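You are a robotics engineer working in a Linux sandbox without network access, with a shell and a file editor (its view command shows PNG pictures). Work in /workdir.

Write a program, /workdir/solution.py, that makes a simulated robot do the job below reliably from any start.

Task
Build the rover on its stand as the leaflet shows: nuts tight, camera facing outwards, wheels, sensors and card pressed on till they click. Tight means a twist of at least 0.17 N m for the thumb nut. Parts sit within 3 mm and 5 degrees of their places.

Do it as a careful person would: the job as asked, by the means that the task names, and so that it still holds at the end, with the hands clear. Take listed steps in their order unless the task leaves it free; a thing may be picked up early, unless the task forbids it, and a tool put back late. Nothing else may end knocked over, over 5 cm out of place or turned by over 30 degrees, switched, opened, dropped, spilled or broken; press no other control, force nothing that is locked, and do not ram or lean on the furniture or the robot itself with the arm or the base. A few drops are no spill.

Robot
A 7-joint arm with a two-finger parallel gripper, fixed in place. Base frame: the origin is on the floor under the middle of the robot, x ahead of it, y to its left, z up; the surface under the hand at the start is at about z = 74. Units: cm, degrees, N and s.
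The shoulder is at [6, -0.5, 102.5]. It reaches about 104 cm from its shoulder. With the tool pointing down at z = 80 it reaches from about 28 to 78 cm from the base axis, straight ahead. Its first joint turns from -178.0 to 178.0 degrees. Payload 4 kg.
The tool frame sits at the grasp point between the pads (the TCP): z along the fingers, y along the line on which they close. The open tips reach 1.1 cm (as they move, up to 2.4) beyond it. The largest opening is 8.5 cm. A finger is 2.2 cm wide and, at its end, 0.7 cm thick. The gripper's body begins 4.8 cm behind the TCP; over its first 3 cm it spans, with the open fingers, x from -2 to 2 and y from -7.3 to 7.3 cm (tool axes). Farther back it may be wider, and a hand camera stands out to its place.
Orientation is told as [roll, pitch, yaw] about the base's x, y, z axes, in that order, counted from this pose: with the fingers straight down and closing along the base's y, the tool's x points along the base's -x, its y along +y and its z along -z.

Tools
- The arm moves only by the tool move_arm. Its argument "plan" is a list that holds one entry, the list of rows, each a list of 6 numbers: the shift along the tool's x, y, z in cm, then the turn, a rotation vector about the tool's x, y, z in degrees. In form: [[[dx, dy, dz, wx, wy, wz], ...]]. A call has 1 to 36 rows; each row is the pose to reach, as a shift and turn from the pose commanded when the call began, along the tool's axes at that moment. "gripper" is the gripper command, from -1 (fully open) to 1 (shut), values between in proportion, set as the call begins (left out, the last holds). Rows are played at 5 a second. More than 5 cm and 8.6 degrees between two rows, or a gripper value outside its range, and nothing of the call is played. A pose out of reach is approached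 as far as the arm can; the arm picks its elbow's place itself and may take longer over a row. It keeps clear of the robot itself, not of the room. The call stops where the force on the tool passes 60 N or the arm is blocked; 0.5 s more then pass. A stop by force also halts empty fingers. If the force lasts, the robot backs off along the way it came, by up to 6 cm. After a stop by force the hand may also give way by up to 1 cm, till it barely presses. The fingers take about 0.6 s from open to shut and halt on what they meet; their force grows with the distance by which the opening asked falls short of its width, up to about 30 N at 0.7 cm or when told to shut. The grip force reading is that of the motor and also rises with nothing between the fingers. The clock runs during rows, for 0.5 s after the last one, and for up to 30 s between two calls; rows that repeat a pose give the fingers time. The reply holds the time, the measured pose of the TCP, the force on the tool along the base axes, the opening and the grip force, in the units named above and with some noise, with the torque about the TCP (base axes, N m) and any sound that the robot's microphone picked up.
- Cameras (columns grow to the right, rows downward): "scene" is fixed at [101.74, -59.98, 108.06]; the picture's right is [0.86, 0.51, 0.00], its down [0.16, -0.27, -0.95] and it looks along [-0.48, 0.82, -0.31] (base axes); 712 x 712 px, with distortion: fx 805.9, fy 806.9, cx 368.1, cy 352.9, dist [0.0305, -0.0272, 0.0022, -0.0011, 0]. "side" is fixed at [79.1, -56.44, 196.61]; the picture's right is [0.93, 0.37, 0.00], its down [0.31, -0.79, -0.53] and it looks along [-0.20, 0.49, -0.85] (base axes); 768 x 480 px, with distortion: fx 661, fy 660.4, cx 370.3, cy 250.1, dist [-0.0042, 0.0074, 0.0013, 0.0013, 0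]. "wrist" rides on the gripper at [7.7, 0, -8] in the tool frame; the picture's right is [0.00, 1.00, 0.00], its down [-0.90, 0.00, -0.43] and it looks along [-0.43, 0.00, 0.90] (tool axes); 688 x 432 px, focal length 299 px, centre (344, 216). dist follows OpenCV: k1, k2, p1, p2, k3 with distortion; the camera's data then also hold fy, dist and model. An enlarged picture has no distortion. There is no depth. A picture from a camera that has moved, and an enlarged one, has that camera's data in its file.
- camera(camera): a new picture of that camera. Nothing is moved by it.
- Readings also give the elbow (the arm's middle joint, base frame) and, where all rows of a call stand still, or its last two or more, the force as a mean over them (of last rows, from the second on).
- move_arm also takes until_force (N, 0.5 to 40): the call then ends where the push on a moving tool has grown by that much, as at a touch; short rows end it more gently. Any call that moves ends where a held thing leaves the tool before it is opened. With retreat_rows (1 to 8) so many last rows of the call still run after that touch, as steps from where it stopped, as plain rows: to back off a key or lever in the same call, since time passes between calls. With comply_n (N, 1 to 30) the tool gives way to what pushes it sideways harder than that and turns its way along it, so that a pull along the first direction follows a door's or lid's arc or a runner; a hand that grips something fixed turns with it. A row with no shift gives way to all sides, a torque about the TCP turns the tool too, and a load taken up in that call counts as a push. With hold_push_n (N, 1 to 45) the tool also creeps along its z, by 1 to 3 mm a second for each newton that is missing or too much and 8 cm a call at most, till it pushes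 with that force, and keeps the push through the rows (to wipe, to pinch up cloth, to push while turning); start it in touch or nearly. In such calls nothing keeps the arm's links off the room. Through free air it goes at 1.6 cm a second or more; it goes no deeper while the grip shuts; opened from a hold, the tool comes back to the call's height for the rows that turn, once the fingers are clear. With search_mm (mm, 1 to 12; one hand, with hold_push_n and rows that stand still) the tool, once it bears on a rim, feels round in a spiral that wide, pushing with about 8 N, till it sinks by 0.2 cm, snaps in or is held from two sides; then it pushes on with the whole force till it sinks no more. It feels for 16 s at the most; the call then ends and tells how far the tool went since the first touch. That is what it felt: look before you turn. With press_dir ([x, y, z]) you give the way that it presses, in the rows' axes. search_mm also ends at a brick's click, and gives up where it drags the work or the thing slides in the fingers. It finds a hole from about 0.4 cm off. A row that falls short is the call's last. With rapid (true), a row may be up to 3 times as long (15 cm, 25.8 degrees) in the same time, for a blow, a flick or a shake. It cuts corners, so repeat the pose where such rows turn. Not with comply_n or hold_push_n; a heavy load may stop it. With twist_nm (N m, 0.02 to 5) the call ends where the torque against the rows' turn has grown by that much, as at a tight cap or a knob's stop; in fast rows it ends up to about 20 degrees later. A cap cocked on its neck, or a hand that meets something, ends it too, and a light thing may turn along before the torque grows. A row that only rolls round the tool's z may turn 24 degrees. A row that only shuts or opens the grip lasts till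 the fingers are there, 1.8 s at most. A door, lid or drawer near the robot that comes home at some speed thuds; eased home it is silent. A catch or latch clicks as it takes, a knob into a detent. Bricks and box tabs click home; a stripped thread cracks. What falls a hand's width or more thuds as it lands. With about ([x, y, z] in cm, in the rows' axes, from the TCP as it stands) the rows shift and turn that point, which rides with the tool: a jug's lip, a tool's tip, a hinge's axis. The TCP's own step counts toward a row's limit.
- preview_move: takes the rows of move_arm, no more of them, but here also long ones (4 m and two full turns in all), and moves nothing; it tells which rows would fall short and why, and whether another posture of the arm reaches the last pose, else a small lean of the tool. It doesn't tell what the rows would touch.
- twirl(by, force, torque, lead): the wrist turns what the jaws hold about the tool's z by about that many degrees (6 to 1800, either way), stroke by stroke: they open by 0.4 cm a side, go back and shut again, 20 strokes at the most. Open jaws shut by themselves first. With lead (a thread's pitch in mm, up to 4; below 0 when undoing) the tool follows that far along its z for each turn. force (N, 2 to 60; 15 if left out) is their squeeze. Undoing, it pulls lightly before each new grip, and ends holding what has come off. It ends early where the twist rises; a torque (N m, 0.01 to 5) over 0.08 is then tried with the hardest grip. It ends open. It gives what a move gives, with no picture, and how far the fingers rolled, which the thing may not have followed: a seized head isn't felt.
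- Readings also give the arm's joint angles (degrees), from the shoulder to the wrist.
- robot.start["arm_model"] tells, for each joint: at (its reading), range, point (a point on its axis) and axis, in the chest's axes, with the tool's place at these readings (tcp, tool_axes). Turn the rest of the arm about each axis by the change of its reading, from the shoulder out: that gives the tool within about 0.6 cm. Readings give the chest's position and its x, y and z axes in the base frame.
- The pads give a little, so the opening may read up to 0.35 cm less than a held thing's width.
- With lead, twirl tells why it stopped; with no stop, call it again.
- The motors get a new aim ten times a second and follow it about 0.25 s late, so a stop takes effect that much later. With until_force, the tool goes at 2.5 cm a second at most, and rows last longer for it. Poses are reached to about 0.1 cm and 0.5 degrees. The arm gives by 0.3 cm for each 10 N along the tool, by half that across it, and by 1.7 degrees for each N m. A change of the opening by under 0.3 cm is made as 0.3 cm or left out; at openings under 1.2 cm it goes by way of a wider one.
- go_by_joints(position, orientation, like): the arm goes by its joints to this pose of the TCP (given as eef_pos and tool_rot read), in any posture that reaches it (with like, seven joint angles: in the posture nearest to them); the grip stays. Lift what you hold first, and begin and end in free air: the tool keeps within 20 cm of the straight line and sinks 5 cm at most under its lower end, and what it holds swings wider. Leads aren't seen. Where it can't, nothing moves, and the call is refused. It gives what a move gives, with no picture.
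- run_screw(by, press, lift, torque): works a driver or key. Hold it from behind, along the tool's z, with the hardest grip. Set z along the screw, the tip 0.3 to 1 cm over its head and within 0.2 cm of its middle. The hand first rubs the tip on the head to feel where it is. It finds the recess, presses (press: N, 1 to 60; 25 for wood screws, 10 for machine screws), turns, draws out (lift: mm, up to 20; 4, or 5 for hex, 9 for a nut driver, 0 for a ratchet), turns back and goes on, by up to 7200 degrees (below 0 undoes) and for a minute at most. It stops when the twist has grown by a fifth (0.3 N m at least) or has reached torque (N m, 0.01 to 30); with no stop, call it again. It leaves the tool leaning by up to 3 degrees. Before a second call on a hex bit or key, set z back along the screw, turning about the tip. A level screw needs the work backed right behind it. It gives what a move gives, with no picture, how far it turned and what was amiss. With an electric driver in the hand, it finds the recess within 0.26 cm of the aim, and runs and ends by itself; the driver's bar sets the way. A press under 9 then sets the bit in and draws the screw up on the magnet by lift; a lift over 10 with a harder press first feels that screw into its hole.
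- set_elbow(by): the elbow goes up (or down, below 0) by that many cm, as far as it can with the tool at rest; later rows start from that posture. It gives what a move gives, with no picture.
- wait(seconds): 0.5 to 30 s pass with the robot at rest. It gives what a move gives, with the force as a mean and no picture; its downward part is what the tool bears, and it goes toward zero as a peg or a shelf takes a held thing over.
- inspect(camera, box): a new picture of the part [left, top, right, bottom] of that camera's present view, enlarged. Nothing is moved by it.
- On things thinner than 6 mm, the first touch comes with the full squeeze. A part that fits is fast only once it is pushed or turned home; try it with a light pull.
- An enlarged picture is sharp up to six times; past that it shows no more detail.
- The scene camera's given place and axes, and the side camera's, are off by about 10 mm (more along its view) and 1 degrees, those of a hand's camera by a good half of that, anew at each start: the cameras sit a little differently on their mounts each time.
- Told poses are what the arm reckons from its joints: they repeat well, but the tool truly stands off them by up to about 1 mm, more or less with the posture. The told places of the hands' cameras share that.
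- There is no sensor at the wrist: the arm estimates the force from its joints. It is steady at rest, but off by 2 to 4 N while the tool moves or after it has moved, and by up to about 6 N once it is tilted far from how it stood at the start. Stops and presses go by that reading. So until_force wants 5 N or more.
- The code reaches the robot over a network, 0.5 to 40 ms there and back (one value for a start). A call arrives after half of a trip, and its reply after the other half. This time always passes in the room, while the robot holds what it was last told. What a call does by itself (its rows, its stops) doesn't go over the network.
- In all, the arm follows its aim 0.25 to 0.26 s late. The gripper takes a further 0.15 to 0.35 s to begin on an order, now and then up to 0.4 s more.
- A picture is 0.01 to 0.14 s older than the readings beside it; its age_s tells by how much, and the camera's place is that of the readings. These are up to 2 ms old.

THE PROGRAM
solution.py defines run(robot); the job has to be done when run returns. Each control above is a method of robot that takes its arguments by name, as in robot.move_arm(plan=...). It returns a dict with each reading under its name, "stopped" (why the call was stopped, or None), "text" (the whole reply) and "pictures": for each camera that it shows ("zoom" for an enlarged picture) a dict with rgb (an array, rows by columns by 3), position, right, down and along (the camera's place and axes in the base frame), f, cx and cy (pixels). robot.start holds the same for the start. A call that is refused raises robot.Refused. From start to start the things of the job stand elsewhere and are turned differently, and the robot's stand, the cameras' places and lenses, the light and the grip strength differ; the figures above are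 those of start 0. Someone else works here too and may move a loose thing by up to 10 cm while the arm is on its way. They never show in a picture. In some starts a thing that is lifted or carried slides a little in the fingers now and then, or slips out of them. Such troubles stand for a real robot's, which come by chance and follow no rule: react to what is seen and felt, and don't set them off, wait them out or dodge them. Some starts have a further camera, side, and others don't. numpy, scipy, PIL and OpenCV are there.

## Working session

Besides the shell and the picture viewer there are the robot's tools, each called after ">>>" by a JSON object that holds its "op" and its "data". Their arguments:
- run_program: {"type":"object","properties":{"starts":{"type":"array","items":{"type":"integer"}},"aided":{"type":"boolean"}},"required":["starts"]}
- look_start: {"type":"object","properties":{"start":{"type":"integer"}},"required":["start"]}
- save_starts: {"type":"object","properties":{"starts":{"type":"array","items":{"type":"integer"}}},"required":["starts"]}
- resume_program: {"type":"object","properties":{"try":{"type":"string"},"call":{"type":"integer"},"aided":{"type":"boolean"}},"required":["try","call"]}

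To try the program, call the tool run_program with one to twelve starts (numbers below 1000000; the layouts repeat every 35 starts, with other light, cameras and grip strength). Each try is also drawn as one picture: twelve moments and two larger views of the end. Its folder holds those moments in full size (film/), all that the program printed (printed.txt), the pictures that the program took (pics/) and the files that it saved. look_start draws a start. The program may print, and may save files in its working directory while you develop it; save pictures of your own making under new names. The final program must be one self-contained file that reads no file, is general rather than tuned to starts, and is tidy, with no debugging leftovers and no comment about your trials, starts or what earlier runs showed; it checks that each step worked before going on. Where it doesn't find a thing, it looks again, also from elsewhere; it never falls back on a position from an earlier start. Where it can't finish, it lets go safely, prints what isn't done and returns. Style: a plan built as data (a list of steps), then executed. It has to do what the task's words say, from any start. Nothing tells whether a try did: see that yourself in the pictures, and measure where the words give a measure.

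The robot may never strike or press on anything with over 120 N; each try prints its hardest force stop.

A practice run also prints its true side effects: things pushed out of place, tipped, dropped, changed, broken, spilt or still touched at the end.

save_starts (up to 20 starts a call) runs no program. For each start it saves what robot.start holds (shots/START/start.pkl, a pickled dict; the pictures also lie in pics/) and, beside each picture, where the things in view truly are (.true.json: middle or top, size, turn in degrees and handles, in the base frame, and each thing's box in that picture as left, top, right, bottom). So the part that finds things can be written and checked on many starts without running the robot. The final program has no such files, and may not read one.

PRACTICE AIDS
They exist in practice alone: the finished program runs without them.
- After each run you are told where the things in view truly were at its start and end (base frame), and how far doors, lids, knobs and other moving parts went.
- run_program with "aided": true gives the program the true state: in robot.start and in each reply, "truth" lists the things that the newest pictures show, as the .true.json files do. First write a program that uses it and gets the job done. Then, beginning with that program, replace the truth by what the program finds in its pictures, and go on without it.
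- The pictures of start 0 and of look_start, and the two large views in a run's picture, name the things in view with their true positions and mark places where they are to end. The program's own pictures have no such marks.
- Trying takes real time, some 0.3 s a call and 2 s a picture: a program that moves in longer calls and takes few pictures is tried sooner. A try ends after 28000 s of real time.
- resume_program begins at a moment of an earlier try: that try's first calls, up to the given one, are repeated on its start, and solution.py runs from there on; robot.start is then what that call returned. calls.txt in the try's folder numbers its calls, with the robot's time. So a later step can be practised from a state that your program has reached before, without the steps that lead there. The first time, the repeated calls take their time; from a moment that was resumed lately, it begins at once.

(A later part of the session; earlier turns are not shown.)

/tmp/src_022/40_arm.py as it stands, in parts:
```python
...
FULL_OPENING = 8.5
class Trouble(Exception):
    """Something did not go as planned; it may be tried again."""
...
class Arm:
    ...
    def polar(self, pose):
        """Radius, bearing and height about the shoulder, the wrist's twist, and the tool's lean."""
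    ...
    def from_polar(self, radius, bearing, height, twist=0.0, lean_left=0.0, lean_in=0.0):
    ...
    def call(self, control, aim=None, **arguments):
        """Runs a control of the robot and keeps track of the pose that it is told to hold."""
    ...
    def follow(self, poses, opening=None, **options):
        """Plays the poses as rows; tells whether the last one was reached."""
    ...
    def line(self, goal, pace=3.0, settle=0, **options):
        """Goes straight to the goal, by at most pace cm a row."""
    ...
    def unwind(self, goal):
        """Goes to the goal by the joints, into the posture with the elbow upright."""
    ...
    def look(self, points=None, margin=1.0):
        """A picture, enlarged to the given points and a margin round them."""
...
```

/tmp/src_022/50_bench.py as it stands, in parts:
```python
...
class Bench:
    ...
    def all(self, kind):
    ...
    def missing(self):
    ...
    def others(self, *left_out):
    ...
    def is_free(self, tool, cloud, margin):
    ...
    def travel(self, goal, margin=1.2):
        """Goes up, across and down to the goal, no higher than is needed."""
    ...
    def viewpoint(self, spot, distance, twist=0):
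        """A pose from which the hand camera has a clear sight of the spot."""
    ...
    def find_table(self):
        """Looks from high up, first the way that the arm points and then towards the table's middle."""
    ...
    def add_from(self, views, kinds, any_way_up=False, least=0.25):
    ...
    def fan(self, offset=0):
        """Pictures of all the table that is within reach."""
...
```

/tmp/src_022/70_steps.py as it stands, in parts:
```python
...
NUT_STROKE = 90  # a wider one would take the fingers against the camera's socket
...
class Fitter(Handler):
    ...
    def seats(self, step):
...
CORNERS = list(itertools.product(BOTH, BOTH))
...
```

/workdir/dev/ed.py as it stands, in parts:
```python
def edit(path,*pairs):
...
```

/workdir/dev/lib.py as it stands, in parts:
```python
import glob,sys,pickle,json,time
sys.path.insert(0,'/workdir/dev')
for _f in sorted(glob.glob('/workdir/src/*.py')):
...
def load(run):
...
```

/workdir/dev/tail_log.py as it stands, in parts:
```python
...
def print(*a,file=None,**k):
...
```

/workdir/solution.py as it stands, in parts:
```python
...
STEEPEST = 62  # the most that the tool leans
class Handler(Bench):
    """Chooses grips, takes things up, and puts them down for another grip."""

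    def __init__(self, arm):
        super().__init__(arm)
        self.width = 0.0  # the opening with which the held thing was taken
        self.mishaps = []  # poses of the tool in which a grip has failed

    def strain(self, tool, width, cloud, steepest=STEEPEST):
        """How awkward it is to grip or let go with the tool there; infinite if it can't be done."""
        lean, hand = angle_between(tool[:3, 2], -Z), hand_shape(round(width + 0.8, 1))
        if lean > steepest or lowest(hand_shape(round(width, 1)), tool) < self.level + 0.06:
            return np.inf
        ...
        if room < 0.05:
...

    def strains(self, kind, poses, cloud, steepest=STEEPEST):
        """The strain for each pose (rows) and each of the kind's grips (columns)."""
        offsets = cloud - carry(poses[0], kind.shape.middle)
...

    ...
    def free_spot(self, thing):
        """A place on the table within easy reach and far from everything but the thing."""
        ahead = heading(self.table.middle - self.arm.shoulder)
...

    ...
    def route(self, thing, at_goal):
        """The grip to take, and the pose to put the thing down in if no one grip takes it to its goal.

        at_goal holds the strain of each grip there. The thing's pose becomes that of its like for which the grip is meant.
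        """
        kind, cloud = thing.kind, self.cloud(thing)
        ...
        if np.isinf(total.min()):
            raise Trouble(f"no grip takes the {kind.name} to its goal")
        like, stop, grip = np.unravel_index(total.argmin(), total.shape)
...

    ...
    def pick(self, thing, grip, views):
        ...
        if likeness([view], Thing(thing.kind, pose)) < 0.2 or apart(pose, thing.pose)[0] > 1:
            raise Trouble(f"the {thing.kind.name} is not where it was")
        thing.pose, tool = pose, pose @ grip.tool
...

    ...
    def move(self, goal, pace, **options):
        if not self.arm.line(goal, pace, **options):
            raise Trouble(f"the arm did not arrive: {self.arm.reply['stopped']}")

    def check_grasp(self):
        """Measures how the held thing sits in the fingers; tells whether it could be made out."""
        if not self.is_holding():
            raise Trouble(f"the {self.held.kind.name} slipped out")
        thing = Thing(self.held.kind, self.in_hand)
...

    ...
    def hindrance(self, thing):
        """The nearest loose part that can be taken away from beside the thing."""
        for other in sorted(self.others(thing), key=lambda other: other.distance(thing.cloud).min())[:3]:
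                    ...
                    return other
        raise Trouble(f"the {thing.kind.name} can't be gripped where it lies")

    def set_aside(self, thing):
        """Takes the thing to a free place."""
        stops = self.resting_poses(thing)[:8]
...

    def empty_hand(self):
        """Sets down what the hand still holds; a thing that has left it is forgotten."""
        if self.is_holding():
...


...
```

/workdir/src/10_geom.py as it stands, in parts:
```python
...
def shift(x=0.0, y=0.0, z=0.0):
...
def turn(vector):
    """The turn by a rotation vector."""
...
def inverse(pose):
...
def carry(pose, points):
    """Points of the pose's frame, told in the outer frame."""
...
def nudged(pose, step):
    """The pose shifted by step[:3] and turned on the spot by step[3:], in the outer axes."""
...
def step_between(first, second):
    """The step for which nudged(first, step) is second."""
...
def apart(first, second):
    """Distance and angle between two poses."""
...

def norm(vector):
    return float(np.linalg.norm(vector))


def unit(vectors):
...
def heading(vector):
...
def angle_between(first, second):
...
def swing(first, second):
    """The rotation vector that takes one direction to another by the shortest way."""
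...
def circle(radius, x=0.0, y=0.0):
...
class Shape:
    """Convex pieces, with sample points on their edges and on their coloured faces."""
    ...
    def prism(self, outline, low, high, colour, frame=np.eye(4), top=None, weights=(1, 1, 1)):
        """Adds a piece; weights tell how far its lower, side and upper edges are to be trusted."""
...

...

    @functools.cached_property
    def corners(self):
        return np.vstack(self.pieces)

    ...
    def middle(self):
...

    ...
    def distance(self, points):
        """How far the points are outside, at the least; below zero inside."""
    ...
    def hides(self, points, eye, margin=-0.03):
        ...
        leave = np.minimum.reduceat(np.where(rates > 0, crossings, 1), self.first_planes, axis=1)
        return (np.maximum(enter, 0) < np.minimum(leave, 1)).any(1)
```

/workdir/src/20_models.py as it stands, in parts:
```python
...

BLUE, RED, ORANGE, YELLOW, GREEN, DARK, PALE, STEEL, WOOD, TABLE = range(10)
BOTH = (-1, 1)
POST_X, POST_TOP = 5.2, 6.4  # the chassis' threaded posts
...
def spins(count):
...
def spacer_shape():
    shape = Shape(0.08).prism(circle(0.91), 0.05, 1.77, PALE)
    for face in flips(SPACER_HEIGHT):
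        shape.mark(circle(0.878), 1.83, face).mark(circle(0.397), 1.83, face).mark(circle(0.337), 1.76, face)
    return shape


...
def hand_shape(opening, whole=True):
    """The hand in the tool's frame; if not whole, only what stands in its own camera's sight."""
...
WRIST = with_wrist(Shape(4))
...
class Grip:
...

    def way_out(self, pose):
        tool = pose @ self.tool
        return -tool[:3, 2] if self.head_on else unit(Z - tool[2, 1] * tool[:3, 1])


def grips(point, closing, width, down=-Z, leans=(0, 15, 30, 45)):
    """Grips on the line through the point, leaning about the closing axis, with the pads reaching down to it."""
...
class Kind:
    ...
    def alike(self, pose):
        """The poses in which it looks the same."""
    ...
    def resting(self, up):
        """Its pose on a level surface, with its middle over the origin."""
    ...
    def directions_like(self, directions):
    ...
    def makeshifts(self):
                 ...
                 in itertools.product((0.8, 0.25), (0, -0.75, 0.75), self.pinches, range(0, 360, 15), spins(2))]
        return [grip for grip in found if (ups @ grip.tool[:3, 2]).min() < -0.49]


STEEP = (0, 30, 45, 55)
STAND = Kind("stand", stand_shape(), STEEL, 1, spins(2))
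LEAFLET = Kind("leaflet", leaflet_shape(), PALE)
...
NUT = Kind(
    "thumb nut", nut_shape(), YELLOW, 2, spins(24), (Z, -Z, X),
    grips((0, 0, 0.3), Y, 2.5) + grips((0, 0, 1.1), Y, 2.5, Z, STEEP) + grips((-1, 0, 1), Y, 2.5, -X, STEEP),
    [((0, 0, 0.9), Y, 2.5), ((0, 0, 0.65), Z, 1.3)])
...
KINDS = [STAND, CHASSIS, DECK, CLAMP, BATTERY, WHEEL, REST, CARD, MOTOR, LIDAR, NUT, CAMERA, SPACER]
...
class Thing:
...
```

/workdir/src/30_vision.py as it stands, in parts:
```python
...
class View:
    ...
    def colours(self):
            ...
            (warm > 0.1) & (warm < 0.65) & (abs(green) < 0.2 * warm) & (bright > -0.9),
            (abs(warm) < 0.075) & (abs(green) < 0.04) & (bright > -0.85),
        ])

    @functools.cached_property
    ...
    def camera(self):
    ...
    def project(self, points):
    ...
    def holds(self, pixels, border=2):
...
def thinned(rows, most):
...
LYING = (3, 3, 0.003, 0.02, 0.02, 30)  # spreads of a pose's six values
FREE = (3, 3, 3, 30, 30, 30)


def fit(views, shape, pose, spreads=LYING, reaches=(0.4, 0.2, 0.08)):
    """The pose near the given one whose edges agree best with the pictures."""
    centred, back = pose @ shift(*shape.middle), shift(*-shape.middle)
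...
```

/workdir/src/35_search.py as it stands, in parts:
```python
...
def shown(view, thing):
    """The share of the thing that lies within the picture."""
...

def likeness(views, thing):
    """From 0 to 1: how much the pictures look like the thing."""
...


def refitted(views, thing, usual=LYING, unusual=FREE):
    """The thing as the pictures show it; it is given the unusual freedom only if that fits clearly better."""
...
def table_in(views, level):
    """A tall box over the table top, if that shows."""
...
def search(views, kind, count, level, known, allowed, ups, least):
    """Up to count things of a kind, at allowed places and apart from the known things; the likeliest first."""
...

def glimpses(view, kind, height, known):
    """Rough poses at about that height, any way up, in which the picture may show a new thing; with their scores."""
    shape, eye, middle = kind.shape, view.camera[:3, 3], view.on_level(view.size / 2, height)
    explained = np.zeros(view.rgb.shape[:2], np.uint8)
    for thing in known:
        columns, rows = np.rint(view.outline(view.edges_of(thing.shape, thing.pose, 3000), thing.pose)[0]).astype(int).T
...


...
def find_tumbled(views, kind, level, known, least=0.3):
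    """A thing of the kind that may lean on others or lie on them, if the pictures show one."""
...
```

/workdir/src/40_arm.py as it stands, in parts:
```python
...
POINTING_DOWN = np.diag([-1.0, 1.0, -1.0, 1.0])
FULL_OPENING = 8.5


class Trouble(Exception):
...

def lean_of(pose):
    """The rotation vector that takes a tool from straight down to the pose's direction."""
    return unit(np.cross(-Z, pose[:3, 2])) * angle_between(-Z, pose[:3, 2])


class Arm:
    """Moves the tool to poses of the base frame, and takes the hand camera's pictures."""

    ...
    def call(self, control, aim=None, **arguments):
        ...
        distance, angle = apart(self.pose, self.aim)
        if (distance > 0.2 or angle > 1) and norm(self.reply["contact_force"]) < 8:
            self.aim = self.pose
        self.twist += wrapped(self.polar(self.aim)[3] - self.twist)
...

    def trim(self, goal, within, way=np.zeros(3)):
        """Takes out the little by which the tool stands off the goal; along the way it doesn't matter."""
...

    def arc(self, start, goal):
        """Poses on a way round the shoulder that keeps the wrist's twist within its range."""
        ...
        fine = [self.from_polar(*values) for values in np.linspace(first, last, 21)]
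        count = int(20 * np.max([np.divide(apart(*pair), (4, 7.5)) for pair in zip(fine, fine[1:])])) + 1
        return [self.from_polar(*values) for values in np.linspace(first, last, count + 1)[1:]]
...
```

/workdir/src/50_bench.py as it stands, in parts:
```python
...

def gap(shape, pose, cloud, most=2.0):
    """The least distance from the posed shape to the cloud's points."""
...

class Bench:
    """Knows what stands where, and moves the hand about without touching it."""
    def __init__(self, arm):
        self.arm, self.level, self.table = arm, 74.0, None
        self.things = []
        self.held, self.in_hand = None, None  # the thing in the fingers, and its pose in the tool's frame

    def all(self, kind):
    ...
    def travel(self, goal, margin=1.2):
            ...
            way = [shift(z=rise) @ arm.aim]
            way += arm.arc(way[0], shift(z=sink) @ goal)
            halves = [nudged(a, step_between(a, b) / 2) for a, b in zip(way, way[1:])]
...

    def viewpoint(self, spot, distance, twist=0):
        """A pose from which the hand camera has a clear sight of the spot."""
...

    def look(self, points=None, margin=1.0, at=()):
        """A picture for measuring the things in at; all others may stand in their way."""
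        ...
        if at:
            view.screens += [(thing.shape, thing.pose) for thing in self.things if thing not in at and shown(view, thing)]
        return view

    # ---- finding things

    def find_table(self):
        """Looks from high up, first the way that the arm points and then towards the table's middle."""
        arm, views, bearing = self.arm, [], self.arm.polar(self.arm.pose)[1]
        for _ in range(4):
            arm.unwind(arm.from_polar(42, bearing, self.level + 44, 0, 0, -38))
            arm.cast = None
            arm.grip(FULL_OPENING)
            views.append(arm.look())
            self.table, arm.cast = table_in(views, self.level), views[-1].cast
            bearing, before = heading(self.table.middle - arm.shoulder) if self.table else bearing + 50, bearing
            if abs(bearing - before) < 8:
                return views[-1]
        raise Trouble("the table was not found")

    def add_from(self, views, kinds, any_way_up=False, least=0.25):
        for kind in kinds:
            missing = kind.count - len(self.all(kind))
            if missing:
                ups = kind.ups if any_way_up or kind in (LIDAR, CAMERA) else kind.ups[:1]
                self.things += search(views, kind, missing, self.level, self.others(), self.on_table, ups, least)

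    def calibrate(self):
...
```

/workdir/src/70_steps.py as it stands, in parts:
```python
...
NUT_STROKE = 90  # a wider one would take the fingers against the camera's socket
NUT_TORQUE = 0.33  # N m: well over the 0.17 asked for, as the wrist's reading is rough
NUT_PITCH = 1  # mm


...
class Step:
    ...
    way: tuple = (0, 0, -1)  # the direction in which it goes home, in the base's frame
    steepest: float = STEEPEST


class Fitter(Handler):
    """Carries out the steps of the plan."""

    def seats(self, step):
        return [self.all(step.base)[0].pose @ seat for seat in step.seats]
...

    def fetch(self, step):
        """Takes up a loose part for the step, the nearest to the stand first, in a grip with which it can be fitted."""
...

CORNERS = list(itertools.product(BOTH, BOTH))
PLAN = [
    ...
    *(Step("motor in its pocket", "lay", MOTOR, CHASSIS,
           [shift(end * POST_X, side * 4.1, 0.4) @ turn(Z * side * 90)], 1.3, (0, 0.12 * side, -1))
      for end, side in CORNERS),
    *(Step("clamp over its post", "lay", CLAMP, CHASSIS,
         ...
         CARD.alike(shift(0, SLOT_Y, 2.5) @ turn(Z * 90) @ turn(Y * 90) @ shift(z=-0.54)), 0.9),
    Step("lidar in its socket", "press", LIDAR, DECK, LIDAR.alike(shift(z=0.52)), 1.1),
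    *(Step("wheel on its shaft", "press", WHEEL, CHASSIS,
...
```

```bash
cd /workdir && cat > /tmp/e1.py <<'E'
import sys; sys.path.insert(0,'/workdir/dev')
from ed import edit
edit('src/10_geom.py',
('''        return (np.maximum(enter, 0) < np.minimum(leave, 1)).any(1)
''','''        return (np.maximum(enter, 0) < np.minimum(leave, 1)).any(1)


def gap(shape, pose, cloud, most=2.0):
    """The least distance from the posed shape to the cloud's points."""
    points = carry(inverse(pose), cloud)
    points = points[((points > shape.corners.min(0) - most) & (points < shape.corners.max(0) + most)).all(1)]
    return min(most, shape.distance(points).min()) if len(points) else most


def lowest(shape, pose, up=Z):
    return float((carry(pose, shape.corners) @ up).min())
'''))
edit('src/20_models.py',
('BLUE, RED, ORANGE, YELLOW, GREEN, DARK, PALE, STEEL, WOOD, TABLE = range(10)','BLUE, RED, ORANGE, YELLOW, GREEN, DARK, PALE, STEEL, WOOD, TABLE, SHEEN = range(11)'),
('''    shape = Shape(0.08).prism(circle(0.91), 0.05, 1.77, PALE)
''','''    shape = Shape(0.08).prism(circle(0.91), 0.05, 1.77, PALE)
    shape.faces[abs(shape.faces[:, 5]) < 0.5, 6] = SHEEN  # its wall mirrors what is near
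'''),
('''    def way_out(self, pose):
        tool = pose @ self.tool
''','''    def way_out(self, tool):
        """The direction in which the open hand leaves."""
'''),
('''        return [grip for grip in found if (ups @ grip.tool[:3, 2]).min() < -0.49]
''','''        return [grip for grip in found if (ups @ grip.tool[:3, 2]).min() < -0.49
                and gap(hand_shape(round(grip.width + 0.8, 1)), grip.tool, self.shape.cloud) > 0.2]
'''))
edit('src/30_vision.py',
('''            (abs(warm) < 0.075) & (abs(green) < 0.04) & (bright > -0.85),
''','''            (abs(warm) < 0.075) & (abs(green) < 0.04) & (bright > -0.85),
            (abs(warm) < 0.4) & (abs(green + 0.05) < 0.1) & (bright > -1.3),
'''))
edit('src/40_arm.py',
(('def lean_of(pose):','class Arm:'),''),
('lean_of(pose)\n','swing(-Z, pose[:3, 2])\n'),
('''        if (distance > 0.2 or angle > 1) and norm(self.reply["contact_force"]) < 8:
''','''        if (distance > 0.2 or angle > 1) and "until_force" not in arguments and norm(self.reply["contact_force"]) < 8:
'''),
(('    def trim(self','    def arc('),'''    def push(self, goal, pace, force):
        """Goes towards the goal till the push has grown by the force, and ends without pressing."""
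        self.line(goal, pace, until_force=force)
        if not self.reply["stopped"] and apart(self.pose, self.aim)[0] > 0.2:
            self.follow([self.pose] * 2)

    def trim(self, goal, within, way=np.zeros(3)):
        """Takes out the little by which the tool stands off the goal; along the way it doesn't matter."""
        for _ in range(2):
            error = step_between(self.pose, goal)
            if norm(error[:3] - way * (way @ error[:3])) < within and norm(error[3:]) < 0.6:
                break
            self.follow([nudged(self.aim, 0.6 * error)] * 2)
        if apart(self.pose, goal)[0] < 0.2:
            self.aim = goal

'''),
('def arc(self, start, goal):','def arc(self, start, goal, pace):'),
('(4, 7.5)) for pair','(pace, 7.5)) for pair'),
)
edit('src/50_bench.py',
(('def gap(shape','class Bench:'),''),
('''        self.things = []
        self.held''','''        self.things = []
        self.phantoms = []  # things that a closer look did not bear out
        self.held'''),
('way += arm.arc(way[0], shift(z=sink) @ goal)','way += arm.arc(way[0], shift(z=sink) @ goal, 2.2 if self.held else 4)'),
(('    def viewpoint(','    def look('),'''    def viewpoint(self, spot, distance, twist=0, slant=0):
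        """A pose from which the hand camera has a clear sight of the spot, or at least points at it."""
        arm, cloud, blind = self.arm, self.cloud(), []
        screens = [thing for thing in self.others() if thing.distance(spot[None])[0] > 0.5]
        choices = itertools.product((0, 3, 6, 10, 15), (0, -15, 15, -30, -45, -55), (0, 90, -90, 180))
        for more, lean, turned in sorted(choices, key=lambda choice: np.abs(choice) @ (1 / 3, 1 / 15, 1 / 50)):
            tool = arm.from_polar(0, heading(spot - arm.shoulder), 0, twist + turned, 0, lean) @ turn(-Y * slant)
            tool[:3, 3] = spot - tool[:3, :3] @ (5.8 - 0.24 * (distance + more), 0, distance + more)
            if angle_between(tool[:3, 2], -Z) < STEEPEST and arm.slack(tool) > 1 and self.is_free(tool, cloud, 2):
                if not any(thing.hides(spot[None], (tool @ arm.mount)[:3, 3])[0] for thing in screens):
                    return tool
                blind.append(tool)
        if not blind:
            raise Trouble("there is no place to look from")
        return blind[0]

'''),
('''        if at:
            view.screens += [(thing.shape, thing.pose) for thing in self.things if thing not in at and shown(view, thing)]
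        return view
''','''        view.screens += [(thing.shape, thing.pose) for thing in self.things
                         if at and thing not in at and shown(view, thing)]
        return view

    def study(self, spot, radius, at=()):
        """Close pictures of a spot from three sides."""
        views = []
        for twist, slant in ((-90, 22), (0, 5), (90, 22)):
            self.travel(self.viewpoint(spot, 7 + radius, twist, slant))
            views.append(self.look(spot[None], radius, at))
        return views

    def measure(self, thing, views, unusual=FREE):
        """Brings the thing's pose up to date; tells how much the pictures look like it."""
        pose, score = refitted(views, thing, unusual=unusual)
        sunk = self.level - lowest(thing.shape, pose)
        if sunk > 0.08:
            pose, score = refitted(views, Thing(thing.kind, shift(z=sunk) @ pose), unusual=None)
        thing.pose = pose
        return score
'''),
(('    def find_table(','    def add_from('),'''    def find_table(self):
        """Looks from high up, first towards what the hand sees of the table and then towards the table's middle."""
        arm, views = self.arm, []
        patch = table_in([arm.look()], self.level)
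        bearing = heading((patch.middle if patch else arm.pose[:3, 3]) - arm.shoulder)
        for _ in range(7):
            try:
                arm.unwind(arm.from_polar(42, bearing, self.level + 44, 0, 0, -38))
            except Trouble:
                bearing += 6
                continue
            arm.cast = None
            arm.grip(FULL_OPENING)
            views.append(arm.look())
            self.table, arm.cast = table_in(views, self.level), views[-1].cast
            bearing, before = heading(self.table.middle - arm.shoulder) if self.table else bearing + 50, bearing
            if abs(bearing - before) < 6 + 2 * len(views):
                return views[-1]
        raise Trouble("the table was not found")

'''),
('''                self.things += search(views, kind, missing, self.level, self.others(), self.on_table, ups, least)
''','''                known = self.others() + [phantom for phantom in self.phantoms if phantom.kind is kind]
                self.things += search(views, kind, missing, self.level, known, self.on_table, ups, least)

    def add_tumbled(self, views):
        for kind in self.missing():
            self.things += find_tumbled(views, kind, self.level, self.others())

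    def review(self, view):
        """Brings the loose things that the picture shows up to date; those that are gone are looked for in it."""
        eye = view.camera[:3, 3]
        for thing in [thing for thing in self.others() if not thing.fitted and thing.kind is not LEAFLET]:
            points = thinned(thing.cloud, 60)
            hidden = [other.hides(points, eye) for other in self.others(thing)]
            hidden += [shape.hides(carry(inverse(pose), points), carry(inverse(pose), eye))
                       for shape, pose in view.screens]
            if shown(view, thing) - np.any(hidden, 0).mean() > 0.75 and self.measure(thing, [view], None) < 0.2:
                self.things.remove(thing)
        self.add_from([view], KINDS, True, 0.32)

    def seek(self, spot):
        """Looks for missing parts round the spot, then on the rover, and then all over the table."""
        stand = self.all(STAND)[0]
        for place, twist in ((spot, 0), (stand.middle, 180)):
            if self.missing():
                self.travel(self.viewpoint(place, 20, twist))
                self.arm.grip(FULL_OPENING)
                self.review(self.look())
            if self.missing():
                views = self.study(place + 2 * Z, 11)
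                self.add_from(views, self.missing(), True, 0.32)
                self.add_tumbled(views)
        for offset in (0, 12):
            if self.missing():
                views = self.fan(offset)
                self.add_from(views, KINDS, True)
                self.add_tumbled(views)
                self.phantoms = []
'''),
)
edit('src/40_arm.py',('FULL_OPENING = 8.5\n','FULL_OPENING = 8.5\nSTEEPEST = 62  # the most that the tool leans\n'))
s=open('src/20_models.py').read()
s+='''
    def hides(self, points, eye):
        return self.shape.hides(carry(inverse(self.pose), points), carry(inverse(self.pose), eye))
'''
open('src/20_models.py','w').write(s)
E
python /tmp/e1.py
cat > src/60_hand.py <<'E'


# ---------------------------------------------------------------- taking things up and putting them down

def around(cloud, thing):
    """The points that a hand at the thing might meet."""
    offsets = cloud - thing.middle
    return cloud[np.linalg.norm(offsets[:, :2], axis=1) < thing.shape.radius + 9 + 3 * offsets[:, 2]]


class Handler(Bench):
    """Chooses grips, takes things up, and puts them down for another grip."""

    def __init__(self, arm):
        super().__init__(arm)
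        self.grip, self.width = None, 0.0  # the latest grip, and the opening that was read in it
        self.mishaps = []  # poses of the tool in which a grip has failed

    # ---- choosing a grip

    def strain(self, tool, grip, cloud, steepest=STEEPEST):
        """How awkward it is to grip or let go with the tool there; infinite if it can't be done."""
        lean = angle_between(tool[:3, 2], -Z)
        if lean > steepest or lowest(hand_shape(grip.width), tool) < self.level + 0.06:
            return np.inf
        hand, out = hand_shape(round(grip.width + 0.8, 1)), grip.way_out(tool)
        slack = min(self.arm.slack(tool), self.arm.slack(shift(z=5) @ tool))
        headroom = gap(WRIST, tool, cloud, 4) - 0.5 if slack > 0 else 0
        room = min(gap(hand, shift(*out * back) @ tool, cloud, 1) for back in (0, 1.2, 3)) if headroom > 0 else 0
        if room < 0.05:
            return np.inf
        failures = sum(np.less(apart(tool, mishap), (1.5, 20)).all() for mishap in self.mishaps)
        return ((lean / 30) ** 2 + 0.3 * (self.arm.polar(tool)[3] / 180) ** 2 + max(0, 3 - slack) / 2
                + 0.4 / room + 2 / headroom + 10 * failures)

    def strains(self, kind, poses, cloud, steepest=STEEPEST):
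        """The strain for each pose (rows) and each of the kind's grips (columns)."""
        near = around(cloud, Thing(kind, poses[0]))
        return np.array([[self.strain(pose @ grip.tool, grip, near, steepest) for grip in kind.grips]
                         for pose in poses])

    def least_strain(self, thing):
        return self.strains(thing.kind, thing.kind.alike(thing.pose), self.cloud(thing)).min()

    def makeshift(self, thing, limit):
        """The best grip from any side, if its strain is under the limit."""
        kind, cloud, best = thing.kind, around(self.cloud(thing), thing), None
        for shallowness, grip in zip(np.linspace(0, 6, len(kind.makeshifts)), kind.makeshifts):
            for symmetry in kind.symmetries if shallowness + 1 < limit else ():
                strain = shallowness + self.strain(thing.pose @ symmetry @ grip.tool, grip, cloud)
                if strain < limit:
                    best, limit = Grip(symmetry @ grip.tool, grip.width, head_on=True), strain
        return best

    def free_spot(self, thing):
        """A place on the table within easy reach and far from everything but the thing."""
        ahead = heading(self.table.middle - self.arm.shoulder)
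        spots = np.array([self.arm.from_polar(radius, ahead + aside, self.level)[:3, 3]
                          for radius in range(40, 68, 3) for aside in range(-60, 61, 3)])
        cloud = thinned(self.cloud(thing), 3000)
        room = np.minimum([np.linalg.norm(cloud - spot, axis=1).min() for spot in spots],
                          -self.table.distance(spots * (1, 1, 0)))
        way = np.linalg.norm(spots - thing.middle, axis=1)
        return spots[np.argmax(np.minimum(room, thing.shape.radius + 7) - 0.03 * way)]

    def resting_poses(self, thing):
        spot = self.free_spot(thing)
        return [shift(*spot) @ yaw @ thing.kind.resting(up) for up in thing.kind.ups for yaw in spins(8)]

    def route(self, thing, at_goal):
        """The grip to take, and the pose to put the thing down in if no one grip takes it to its goal.

        at_goal holds the strain of each grip there. The thing is given that of its like poses which the grip is for.
        """
        kind, cloud = thing.kind, self.cloud(thing)
        here = self.strains(kind, kind.alike(thing.pose), cloud)
        onward, stops = at_goal[None], [None]
        if (here + at_goal).min() > 12:
            stops += self.resting_poses(thing)
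            strains = np.array([self.strains(kind, kind.alike(stop), cloud).min(0) for stop in stops[1:]])
            for _ in range(3):
                further = (strains[:, None] + onward).min((1, 2))
                onward = np.vstack([at_goal, strains + further[:, None] + 8])
        total = here[:, None] + onward
        if np.isinf(total.min()):
            raise Trouble(f"no grip takes the {kind.name} to its goal")
        like, stop, grip = np.unravel_index(total.argmin(), total.shape)
        thing.pose = kind.alike(thing.pose)[like]
        return kind.grips[grip], stops[stop]

    # ---- gripping and letting go

    def move(self, goal, pace, **options):
        if not self.arm.line(goal, pace, **options):
            raise Trouble(f"the arm did not arrive: {self.arm.reply['stopped']}")

    def clearance(self, thing, grip, tool):
        """How far the tool has to go out of the grip till the fingers are clear of the thing."""
        out = grip.way_out(tool)
        return (thing.cloud @ out).max() - lowest(hand_shape(grip.width), tool, out)

    def grasp(self, thing, grip, views):
        """Goes to the thing, looks at it once more and closes the fingers on it."""
        arm, tool, expected = self.arm, thing.pose @ grip.tool, thing.pose
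        out, clearance = grip.way_out(tool), self.clearance(thing, grip, tool)
        arm.grip(grip.width + 0.8)
        self.travel(shift(*out * (clearance + 1.4)) @ tool)
        view = self.look(thing.cloud, 1.2, [thing])
        self.measure(thing, views + [view])
        if likeness([view], thing) < 0.2 * min(1, 2 * in_sight(view, thing)) or apart(thing.pose, expected)[0] > 1:
            raise Trouble(f"the {thing.kind.name} is not where it was")
        tool = thing.pose @ grip.tool
        outside = shift(*out * (clearance + 0.7)) @ tool
        arm.line(outside, 1)
        if arm.line(tool, 0.35, until_force=6):
            arm.trim(tool, 0.1)
            self.in_hand = inverse(arm.pose) @ thing.pose
            self.in_hand[1, 3] = inverse(grip.tool)[1, 3]
            arm.grip(max(0, grip.width - 1.1))
            if -0.5 < arm.opening - grip.width < 0.25:
                self.held, self.grip, self.width = thing, grip, arm.opening
                return
            arm.grip(grip.width + 0.8)
        self.mishaps.append(tool)
        arm.line(outside, 0.7)
        raise Trouble(f"the fingers did not get hold of the {thing.kind.name}")

    def pick(self, thing, grip, views):
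        """Grips the thing and lifts it; from under something else it is drawn out sideways."""
        self.grasp(thing, grip, views)
        cloud, back = around(self.cloud(), thing), -self.arm.aim[:3, 2]
        lift = max((1.8 * Z, 4 * back, 4 * unit(back * (1, 1, 0.1))), key=lambda lift: min(
            gap(thing.shape, shift(*lift * share) @ thing.pose, cloud, 0.1).clip(max=-0.2) if len(cloud) else 0
            for share in (0.3, 0.6, 1, 1.5, 2)))
        self.move(shift(*lift) @ self.arm.aim, 0.6)

    def is_holding(self):
        return self.held is not None and self.arm.opening > self.width - 0.45

    def check_hold(self):
        if not self.is_holding():
            raise Trouble(f"the {self.held.kind.name} slipped out")

    def check_grasp(self):
        """Measures how the held thing sits in the fingers; tells whether it could be made out."""
        self.check_hold()
        thing = Thing(self.held.kind, self.in_hand)
        view = copy.copy(self.look(carry(self.arm.pose, thing.cloud), 0.8))
        view.tool, view.screens = np.eye(4), [(view.screens[0][0], np.eye(4))]
        pose, score = refitted([view], thing, (0.3, 0.1, 0.002, 0.1, 0.1, 1), SLIDING)
        for x, z, tilt in itertools.product((0, -0.6, 0.6), (0, 0.6), (0, -20, 20)) if score < 0.35 else ():
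            guess = nudged(turn(Y * tilt) @ self.in_hand, (x, 0, z, 0, 0, 0))
            other, other_score = refitted([view], Thing(thing.kind, guess), SLIDING, None)
            if other_score > score + 0.08:
                pose, score = other, other_score
        if score > 0.25:
            self.in_hand = pose
        return score > 0.25

    def let_go(self):
        self.held.pose, self.held = self.arm.pose @ self.in_hand, None
        self.arm.grip(self.width + 0.9)

    def lift_off(self, thing):
        """Takes the open fingers clear of the thing."""
        tool = self.arm.aim
        self.move(shift(*self.grip.way_out(tool) * (self.clearance(thing, self.grip, tool) + 2)) @ tool, 0.7)

    def put_down(self, poses):
        """Sets the held thing down in the handiest of the resting poses, the early ones for choice."""
        thing, cloud, back = self.held, self.cloud(), inverse(self.in_hand)
        choices = [(min(self.strain(shift(z=drop) @ like @ back, self.grip, cloud) + 15 * drop for drop in (0.5, 2))
                    + 0.1 * rank, (like @ back)[2, 2], like)
                   for rank, pose in enumerate(poses) for like in thing.kind.alike(pose)]
        pose = min(choices, key=lambda choice: choice[:2])[2]
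        self.travel(shift(z=2 + max(0, self.level - lowest(hand_shape(self.grip.width), pose @ back))) @ pose @ back)
        doubt = 0.05 if self.check_grasp() else 1
        tool = pose @ inverse(self.in_hand)
        tool = shift(z=max(0, self.level + 0.15 - lowest(hand_shape(self.grip.width), tool))) @ tool
        self.move(shift(z=0.4 + doubt) @ tool, 0.5)
        self.arm.push(shift(z=-doubt) @ tool, 0.15, 5)
        self.let_go()
        self.lift_off(thing)
        thing.pose = pose

    def empty_hand(self):
        """Sets down what the hand still holds; a thing that has left it is forgotten."""
        if self.is_holding():
            self.put_down(self.resting_poses(self.held))
        elif self.held:
            self.things.remove(self.held)
            self.let_go()
            self.arm.line(shift(z=8) @ self.arm.aim, 1)

    # ---- taking things

    def examine(self, thing):
        """Close pictures of the thing, which is measured by them; none if it isn't there."""
        self.travel(self.viewpoint(thing.middle, 8 + thing.shape.radius))
        self.arm.grip(FULL_OPENING)
        self.review(self.look())
        if thing in self.things:
            views = [self.look(thing.cloud, 1.2, [thing])]
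            if self.measure(thing, views) > 0.38 and thing.kind.is_resting(shift(z=-self.level) @ thing.pose):
                return views
            views += self.study(thing.middle, thing.shape.radius + 2, [thing])
            if self.measure(thing, views) < 0.45:
                guesses = [thing] + find_tumbled(views, thing.kind, self.level, self.others(thing))
                thing.pose = max(guesses, key=lambda guess: likeness(views, guess)).pose
            if likeness(views, thing) > 0.24:
                return views
            self.things.remove(thing)
            self.phantoms.append(thing)
        self.seek(thing.middle)
        return []

    def take(self, thing, at_goal):
        """Takes the thing up, or does what has to come first; tells whether it is held in a grip for its goal."""
        views = self.examine(thing)
        if not views:
            return False
        strain = self.least_strain(thing)
        makeshift = self.makeshift(thing, strain - 6) if strain > 10 else None
        if makeshift:
            self.pick(thing, makeshift, views)
            self.put_down(self.resting_poses(thing))
        elif np.isinf(strain):
            self.set_aside(self.hindrance(thing))
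        else:
            grip, stop = self.route(thing, at_goal)
            self.pick(thing, grip, views)
            if stop is not None:
                self.put_down([stop])
        return self.held is thing

    def hindrance(self, thing):
        """The nearest loose part that can be taken away from beside the thing."""
        for other in sorted(self.others(thing), key=lambda other: other.distance(thing.cloud).min())[:3]:
            if other.kind.grips and not other.fitted and other.distance(thing.cloud).min() < 4:
                if np.isfinite(self.least_strain(other)):
                    return other
        raise Trouble(f"the {thing.kind.name} can't be gripped where it lies")

    def set_aside(self, thing):
        """Takes the thing to a free place."""
        stops = self.resting_poses(thing)[:8]
        if self.take(thing, self.strains(thing.kind, stops, self.cloud(thing)).min(0)):
            self.put_down(stops)
E
```

```text
(no output)
```

```bash
cd /workdir && cat > /tmp/e2.py <<'E'
import sys; sys.path.insert(0,'/workdir/dev')
from ed import edit
edit('src/20_models.py',
('''    @functools.cached_property
    def aspects(self):''','''    def is_resting(self, pose):
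        """Whether it lies in one of its usual ways on the level zero."""
        return lowest(self.shape, pose) < 0.15 and (self.directions_like(self.ups) @ pose[2, :3]).max() > 0.987

    @functools.cached_property
    def aspects(self):'''))
edit('src/30_vision.py',('FREE = (3, 3, 3, 30, 30, 30)\n','''FREE = (3, 3, 3, 30, 30, 30)
SEATED = (0.1, 0.1, 0.03, 0.02, 0.02, 0.3)
GRIPPED = (0.3, 0.1, 0.002, 0.1, 0.1, 1)  # these two in the tool's frame
SLIDING = (1, 0.1, 1, 1, 10, 3)
'''))
edit('src/35_search.py',('''def likeness(views, thing):''','''def in_sight(view, thing, others=()):
    """The share of the thing that lies within the picture, hidden neither by its screens nor by the others."""
    points, eye = thinned(thing.cloud, 60), view.camera[:3, 3]
    screens = view.screens + [(other.shape, other.pose) for other in others]
    hidden = [shape.hides(carry(inverse(pose), points), carry(inverse(pose), eye)) for shape, pose in screens]
    return float(np.mean(view.holds(view.project(points)) & ~np.any(hidden, 0)))


def likeness(views, thing):'''),('\n\n\n\ndef glimpses','\n\n\ndef glimpses'))
edit('src/50_bench.py',(('        eye = view.camera[:3, 3]\n','                self.things.remove(thing)'),'''        for thing in [thing for thing in self.others() if not thing.fitted and thing.kind is not LEAFLET]:
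            if in_sight(view, thing, self.others(thing)) > 0.75 and self.measure(thing, [view], None) < 0.2:
'''))
edit('src/60_hand.py',('''        lift = max((1.8 * Z, 4 * back, 4 * unit(back * (1, 1, 0.1))), key=lambda lift: min(
            gap(thing.shape, shift(*lift * share) @ thing.pose, cloud, 0.1).clip(max=-0.2) if len(cloud) else 0
            for share in (0.3, 0.6, 1, 1.5, 2)))
        self.move(shift(*lift) @ self.arm.aim, 0.6)
''','''        lifts = 1.8 * Z, 4 * back, 4 * unit(back * (1, 1, 0.1))
        gaps = [[gap(thing.shape, shift(*lift * share) @ thing.pose, cloud) for share in (0.3, 0.6, 1, 1.5, 2)]
                for lift in lifts]
        self.move(shift(*lifts[np.min(gaps, 1).clip(max=-0.2).argmax()]) @ self.arm.aim, 0.6)
'''),('(0.3, 0.1, 0.002, 0.1, 0.1, 1), SLIDING','GRIPPED, SLIDING'))
edit('src/70_steps.py',
(('    def fetch(self, step):','CORNERS = '),'''    def loose(self, kind):
        return [thing for thing in self.all(kind) if not thing.fitted]

    def fetch(self, step):
        """Takes up a loose part for the step, the nearest to the stand first, in a grip that suits its seat."""
        stand = self.all(STAND)[0]
        for _ in range(8):
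            if not self.loose(step.kind):
                raise Trouble(f"no {step.kind.name} was found")
            thing = min(self.loose(step.kind),
                        key=lambda thing: stand.distance(thing.middle[None] * (1, 1, 0) + self.level * Z)[0])
            if self.take(thing, self.strains(step.kind, self.seats(step), self.cloud(thing), step.steepest).min(0)):
                return
        raise Trouble(f"the {step.kind.name} could not be taken up")

    def regrasp(self, step, way):
        """Takes hold of a part that has been left on its way into the seat, if there is one; gives that seat."""
        for thing, seat in itertools.product(self.loose(step.kind), self.seats(step)):
            if step.has_entered(thing, seat, way) and self.examine(thing) and step.has_entered(thing, seat, way):
                likes = step.kind.alike(thing.pose)
                strains = self.strains(step.kind, likes, self.cloud(thing), step.steepest)
                like, grip = np.unravel_index(strains.argmin(), strains.shape)
                if np.isfinite(strains.min()):
                    thing.pose = likes[like]
                    self.grasp(thing, step.kind.grips[grip], [])
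                    return nearest(step.kind.alike(seat), thing.pose)
        return None

    def line_up(self, step, way):
        """Brings the held part to just before a seat; gives that seat as it is seen from there."""
        base, cloud = self.all(step.base)[0], self.cloud()
        strains = [self.strain(seat @ inverse(self.in_hand), self.grip, cloud) for seat in self.seats(step)]
        if np.isinf(min(strains)):
            raise Trouble(f"the {step.kind.name} sits badly in the fingers")
        seat, grasp = step.seats[int(np.argmin(strains))], self.in_hand
        self.travel(shift(*-way * (step.stroke + 1.4)) @ base.pose @ seat @ inverse(self.in_hand))
        if not self.check_grasp():
            raise Trouble(f"the {step.kind.name} can't be made out in the fingers")
        if np.greater(apart(inverse(grasp), inverse(self.in_hand)), (0.3, 3)).any():
            return self.line_up(step, way)
        seen, score = refitted([self.look(base.cloud, 0.5, [base])], base, SEATED, None)
        if score < 0.2 or apart(seen, base.pose)[0] > 0.35:
            seen = base.pose
        before = shift(*-way * (step.stroke + 0.25)) @ seen @ seat @ inverse(self.in_hand)
        self.move(before, 0.3, until_force=10)
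        self.arm.trim(before, 0.06, way)
        return seen @ seat

    def shortfall(self, home, way):
        return (home[:3, 3] - self.arm.pose[:3, 3]) @ way

    def enter(self, home, way, depth):
        """Moves the part on till it touches. While that is over depth before home, it tries a little to each side."""
        arm, centred = self.arm, home @ self.in_hand
        for index, aside in enumerate(ASIDES):
            aside = carry(turn(swing(Z, way)), (*aside, 0))
            goal = nudged(centred, np.r_[aside, way * (0, 0.8, -0.8)[index % 3]]) @ inverse(self.in_hand)
            if index:
                short = self.shortfall(home, way)
                arm.follow([shift(*-way * 0.4) @ arm.aim]
                           + [shift(*-way * (short + back)) @ goal for back in (0.55, 0.55, 0.4, 0.25)])
            arm.push(shift(*way * 0.1) @ goal, 0.15, 6)
            self.check_hold()
            if self.shortfall(home, way) < depth:
                return True
        return False

    def lay(self, step, home, way):
        return self.enter(home, way, 0.25)

    def press(self, step, home, way):
        """Pushes harder and harder till the part clicks."""
        arm, clicks = self.arm, self.arm.clicks
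        if not self.enter(home, way, step.stroke - 0.3):
            return False
        for force in PUSHES:
            if arm.clicks == clicks:
                depth = self.shortfall(home, way) + 0.1 + GIVE * force
                arm.push(shift(*way * depth) @ arm.aim, max(0.12, depth / 19), force)
                self.check_hold()
        return arm.clicks > clicks or self.shortfall(home, way) < 0.15

    def screw(self, step, home, way):
        """Starts the nut on its thread, spins it down in quick strokes and tightens it."""
        arm, seat, half = self.arm, home @ self.in_hand, NUT_STROKE // 2
        if not self.enter(home, way, step.stroke - 0.05):
            return False
        height = self.shortfall(home, way)
        yaw = step_between(seat, nearest(self.seats(step), seat))[5]
        angles = [*np.linspace(0, yaw + half, int(abs(yaw + half) / 7) + 2), *(yaw + np.arange(half, -half, -7))]
        arm.follow([shift(z=height - 0.08) @ seat @ turn(Z * angle) @ inverse(self.in_hand) for angle in angles],
                   twist_nm=0.4)
        self.let_go()
        start = nearest([seat @ turn(Z * (yaw + half)) @ grip.tool for grip in NUT.grips if grip.tool[2, 2] < -0.999],
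                        turn(Z * (yaw + half)) @ home)
        self.move(start, 1)
        rolls = np.linspace(-NUT_STROKE, NUT_STROKE, 9).clip(0)
        strokes = int(np.clip(height, 0, 0.53) * 3600 / (NUT_PITCH * NUT_STROKE))
        for sense, opening in [(1, self.width - 0.8), (-1, self.width + 0.8)] * strokes:
            if not arm.follow([arm.aim @ turn(Z * sense * roll) for roll in rolls], opening, twist_nm=0.4):
                break
        arm.grip(self.width + 0.9)
        for torque in NUT_TORQUES:
            for _ in range(14):
                self.move(start, 1)
                if arm.call("twirl", by=NUT_STROKE, force=20, torque=torque, lead=NUT_PITCH)["stopped"]:
                    break
            if "rose to the torque" in str(arm.reply["stopped"]):
                return True
        raise Trouble("the nut does not get tight")

    def verify(self, thing, seat):
        """Looks whether the part sits in its seat; in doubt, from other sides too."""
        thing.pose, views = seat, []
        self.move(shift(z=0.6 * thing.shape.radius) @ self.arm.aim, 2, settle=1)
        for twist in (None, 60, -60):
            if twist is not None:
                self.travel(self.viewpoint(thing.middle, 6 + thing.shape.radius, twist, 15))
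            views.append(self.look(thing.cloud, 1, [thing]))
            pose, score = refitted(views, thing)
            distance, angle = apart(*(at @ shift(*thing.shape.middle) for at in (pose, seat)))
            thing.fitted = score > 0.2 and distance < 0.3 and angle < 5
            if thing.fitted:
                break
        thing.pose = pose
        return thing.fitted

    def do(self, step):
        way = self.all(step.base)[0].pose[:3, :3] @ step.way
        seat = self.regrasp(step, way)
        if seat is None:
            self.fetch(step)
            seat = self.line_up(step, way)
        thing = self.held
        for tries_left in (2, 1, 0):
            home = seat @ inverse(self.in_hand)
            if getattr(self, step.action)(step, home, way):
                break
            self.move(shift(*-way * (step.stroke + 1.4 - self.shortfall(home, way))) @ self.arm.aim, 0.4)
            if not tries_left:
                raise Trouble(f"the {step.kind.name} does not go home")
            seat = self.line_up(step, way)
        if self.held:
            self.let_go()
        self.lift_off(thing)
        if not self.verify(thing, seat):
            raise Trouble(f"the {step.kind.name} does not sit in its place")

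    def persist(self, title, work, *arguments):
        """Tries the work a few times, each time with an empty hand and after looking for what has gone missing."""
        for _ in range(6):
            try:
                spot = self.arm.pose[:3, 3] * (1, 1, 0) + self.level * Z
                self.empty_hand()
                self.seek(spot)
                return work(*arguments)
            except Trouble as trouble:
                print(f"{title}: {trouble}")
        raise Trouble("it failed again and again")


'''),
('''NUT_TORQUE = 0.33  # N m: well over the 0.17 asked for, as the wrist's reading is rough
NUT_PITCH = 1  # mm
''','''NUT_TORQUES = 0.33, 0.25  # N m: over the 0.17 asked for, as the reading is rough; the second if the pads slip
NUT_PITCH = 1  # mm
PUSHES = 12, 20, 28, 38  # N
GIVE = 0.075  # cm by which the arm may yield for each newton
ASIDES = np.vstack([(0, 0), circle(0.1)[[0, 12, 4, 16, 8, 20]], circle(0.21)[::3]])
'''),
('''    steepest: float = STEEPEST
''','''    steepest: float = STEEPEST

    def has_entered(self, thing, seat, way):
        offset = thing.middle - carry(seat, thing.shape.middle)
        return (-0.3 < -offset @ way < self.stroke and norm(offset - way * (way @ offset)) < 0.35
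                and apart(nearest(self.kind.alike(thing.pose), seat), seat)[1] < 12)
'''),
('''[shift(end * POST_X, side * 4.1, 0.4) @ turn(Z * side * 90)], 1.3, (0, 0.12 * side, -1))
      for end, side in CORNERS),''','''[shift(end * POST_X, side * 4.04, 0.4) @ turn(Z * side * 90)], 1.3) for end, side in CORNERS),'''),
('LIDAR.alike(shift(z=0.52)), 1.1)','LIDAR.alike(shift(z=0.44)), 1.15)'),
)
edit('src/10_geom.py',('def norm(vector):','''def nearest(poses, pose):
    """The one of the poses that is turned least from the pose."""
    return min(poses, key=lambda other: apart(other, pose)[1])


def norm(vector):'''))
E
python /tmp/e2.py; sed -n '/^CORNERS/,$p' src/70_steps.py
```

```text
CORNERS = list(itertools.product(BOTH, BOTH))
PLAN = [
    Step("chassis on the stand's pins", "lay", CHASSIS, STAND, CHASSIS.alike(shift(z=2.98)), 0.65),
    Step("battery in its bay", "lay", BATTERY, CHASSIS, BATTERY.alike(shift(z=0.4) @ turn(Z * 90)), 1.2),
    *(Step("motor in its pocket", "lay", MOTOR, CHASSIS,
           [shift(end * POST_X, side * 4.04, 0.4) @ turn(Z * side * 90)], 1.3) for end, side in CORNERS),
    *(Step("clamp over its post", "lay", CLAMP, CHASSIS,
           CLAMP.alike(shift(end * POST_X, 0, 2.2) @ turn(Z * 90)), 3.8) for end in BOTH),
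    *(Step("spacer over its post", "lay", SPACER, CHASSIS,
           SPACER.alike(shift(end * POST_X, 0, 3.4)), 3.0) for end in BOTH),
    Step("deck over the posts", "lay", DECK, CHASSIS, [shift(z=5.2) @ spin for spin in spins(2)], 1.2),
    *(Step("thumb nut tight on its post", "screw", NUT, DECK,
           [shift(end * POST_X, 0, 0.4) @ spin for spin in spins(2)], 0.8, steepest=5) for end in BOTH),
    Step("camera in its socket, facing outwards", "press", CAMERA, DECK, [shift(CAMERA_X, 0, 0.45)], 1.15),
    Step("card in its slot", "press", CARD, DECK,
         CARD.alike(shift(0, SLOT_Y, 2.5) @ turn(Z * 90) @ turn(Y * 90) @ shift(z=-0.54)), 0.9),
    Step("lidar in its socket", "press", LIDAR, DECK, LIDAR.alike(shift(z=0.44)), 1.15),
    *(Step("wheel on its shaft", "press", WHEEL, CHASSIS,
           WHEEL.alike(shift(end * POST_X, side * 5.5, 1.5) @ turn(X * side * -90)), 1.1, (0, -side, 0))
      for end, side in CORNERS),
]
```

```bash
cd /workdir && ls runs/022_start47/pics | head -8; ls runs/022_start47/pics/*.png | wc -l; ls runs/022_start47/pics | tail -3; python -c "
import pickle,cv2,glob,numpy as np
L=pickle.load(open('runs/022_start47/log.pkl','rb')); print(len(L['pics']))
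fs=sorted(glob.glob('runs/022_start47/pics/*.png')); print(np.abs(cv2.imread(fs[-1])[...,::-1].astype(int)-cv2.imdecode(L['pics'][-1]['png'],1)).max())
"; tail -n1 runs/021_start41/log.txt; ls runs/022_start47 | grep -v fit
```

```text
000_scene.json
000_scene.png
000_side.json
000_side.png
000_wrist.json
000_wrist.png
004_wrist.json
004_wrist.png
168
842_zoom.png
850_zoom.json
850_zoom.png
165
0
ALL DONE 3456
calls.txt
film
film.png
log.pkl
log.txt
moves.txt
pics
printed.txt
solution.py
states.pkl
```

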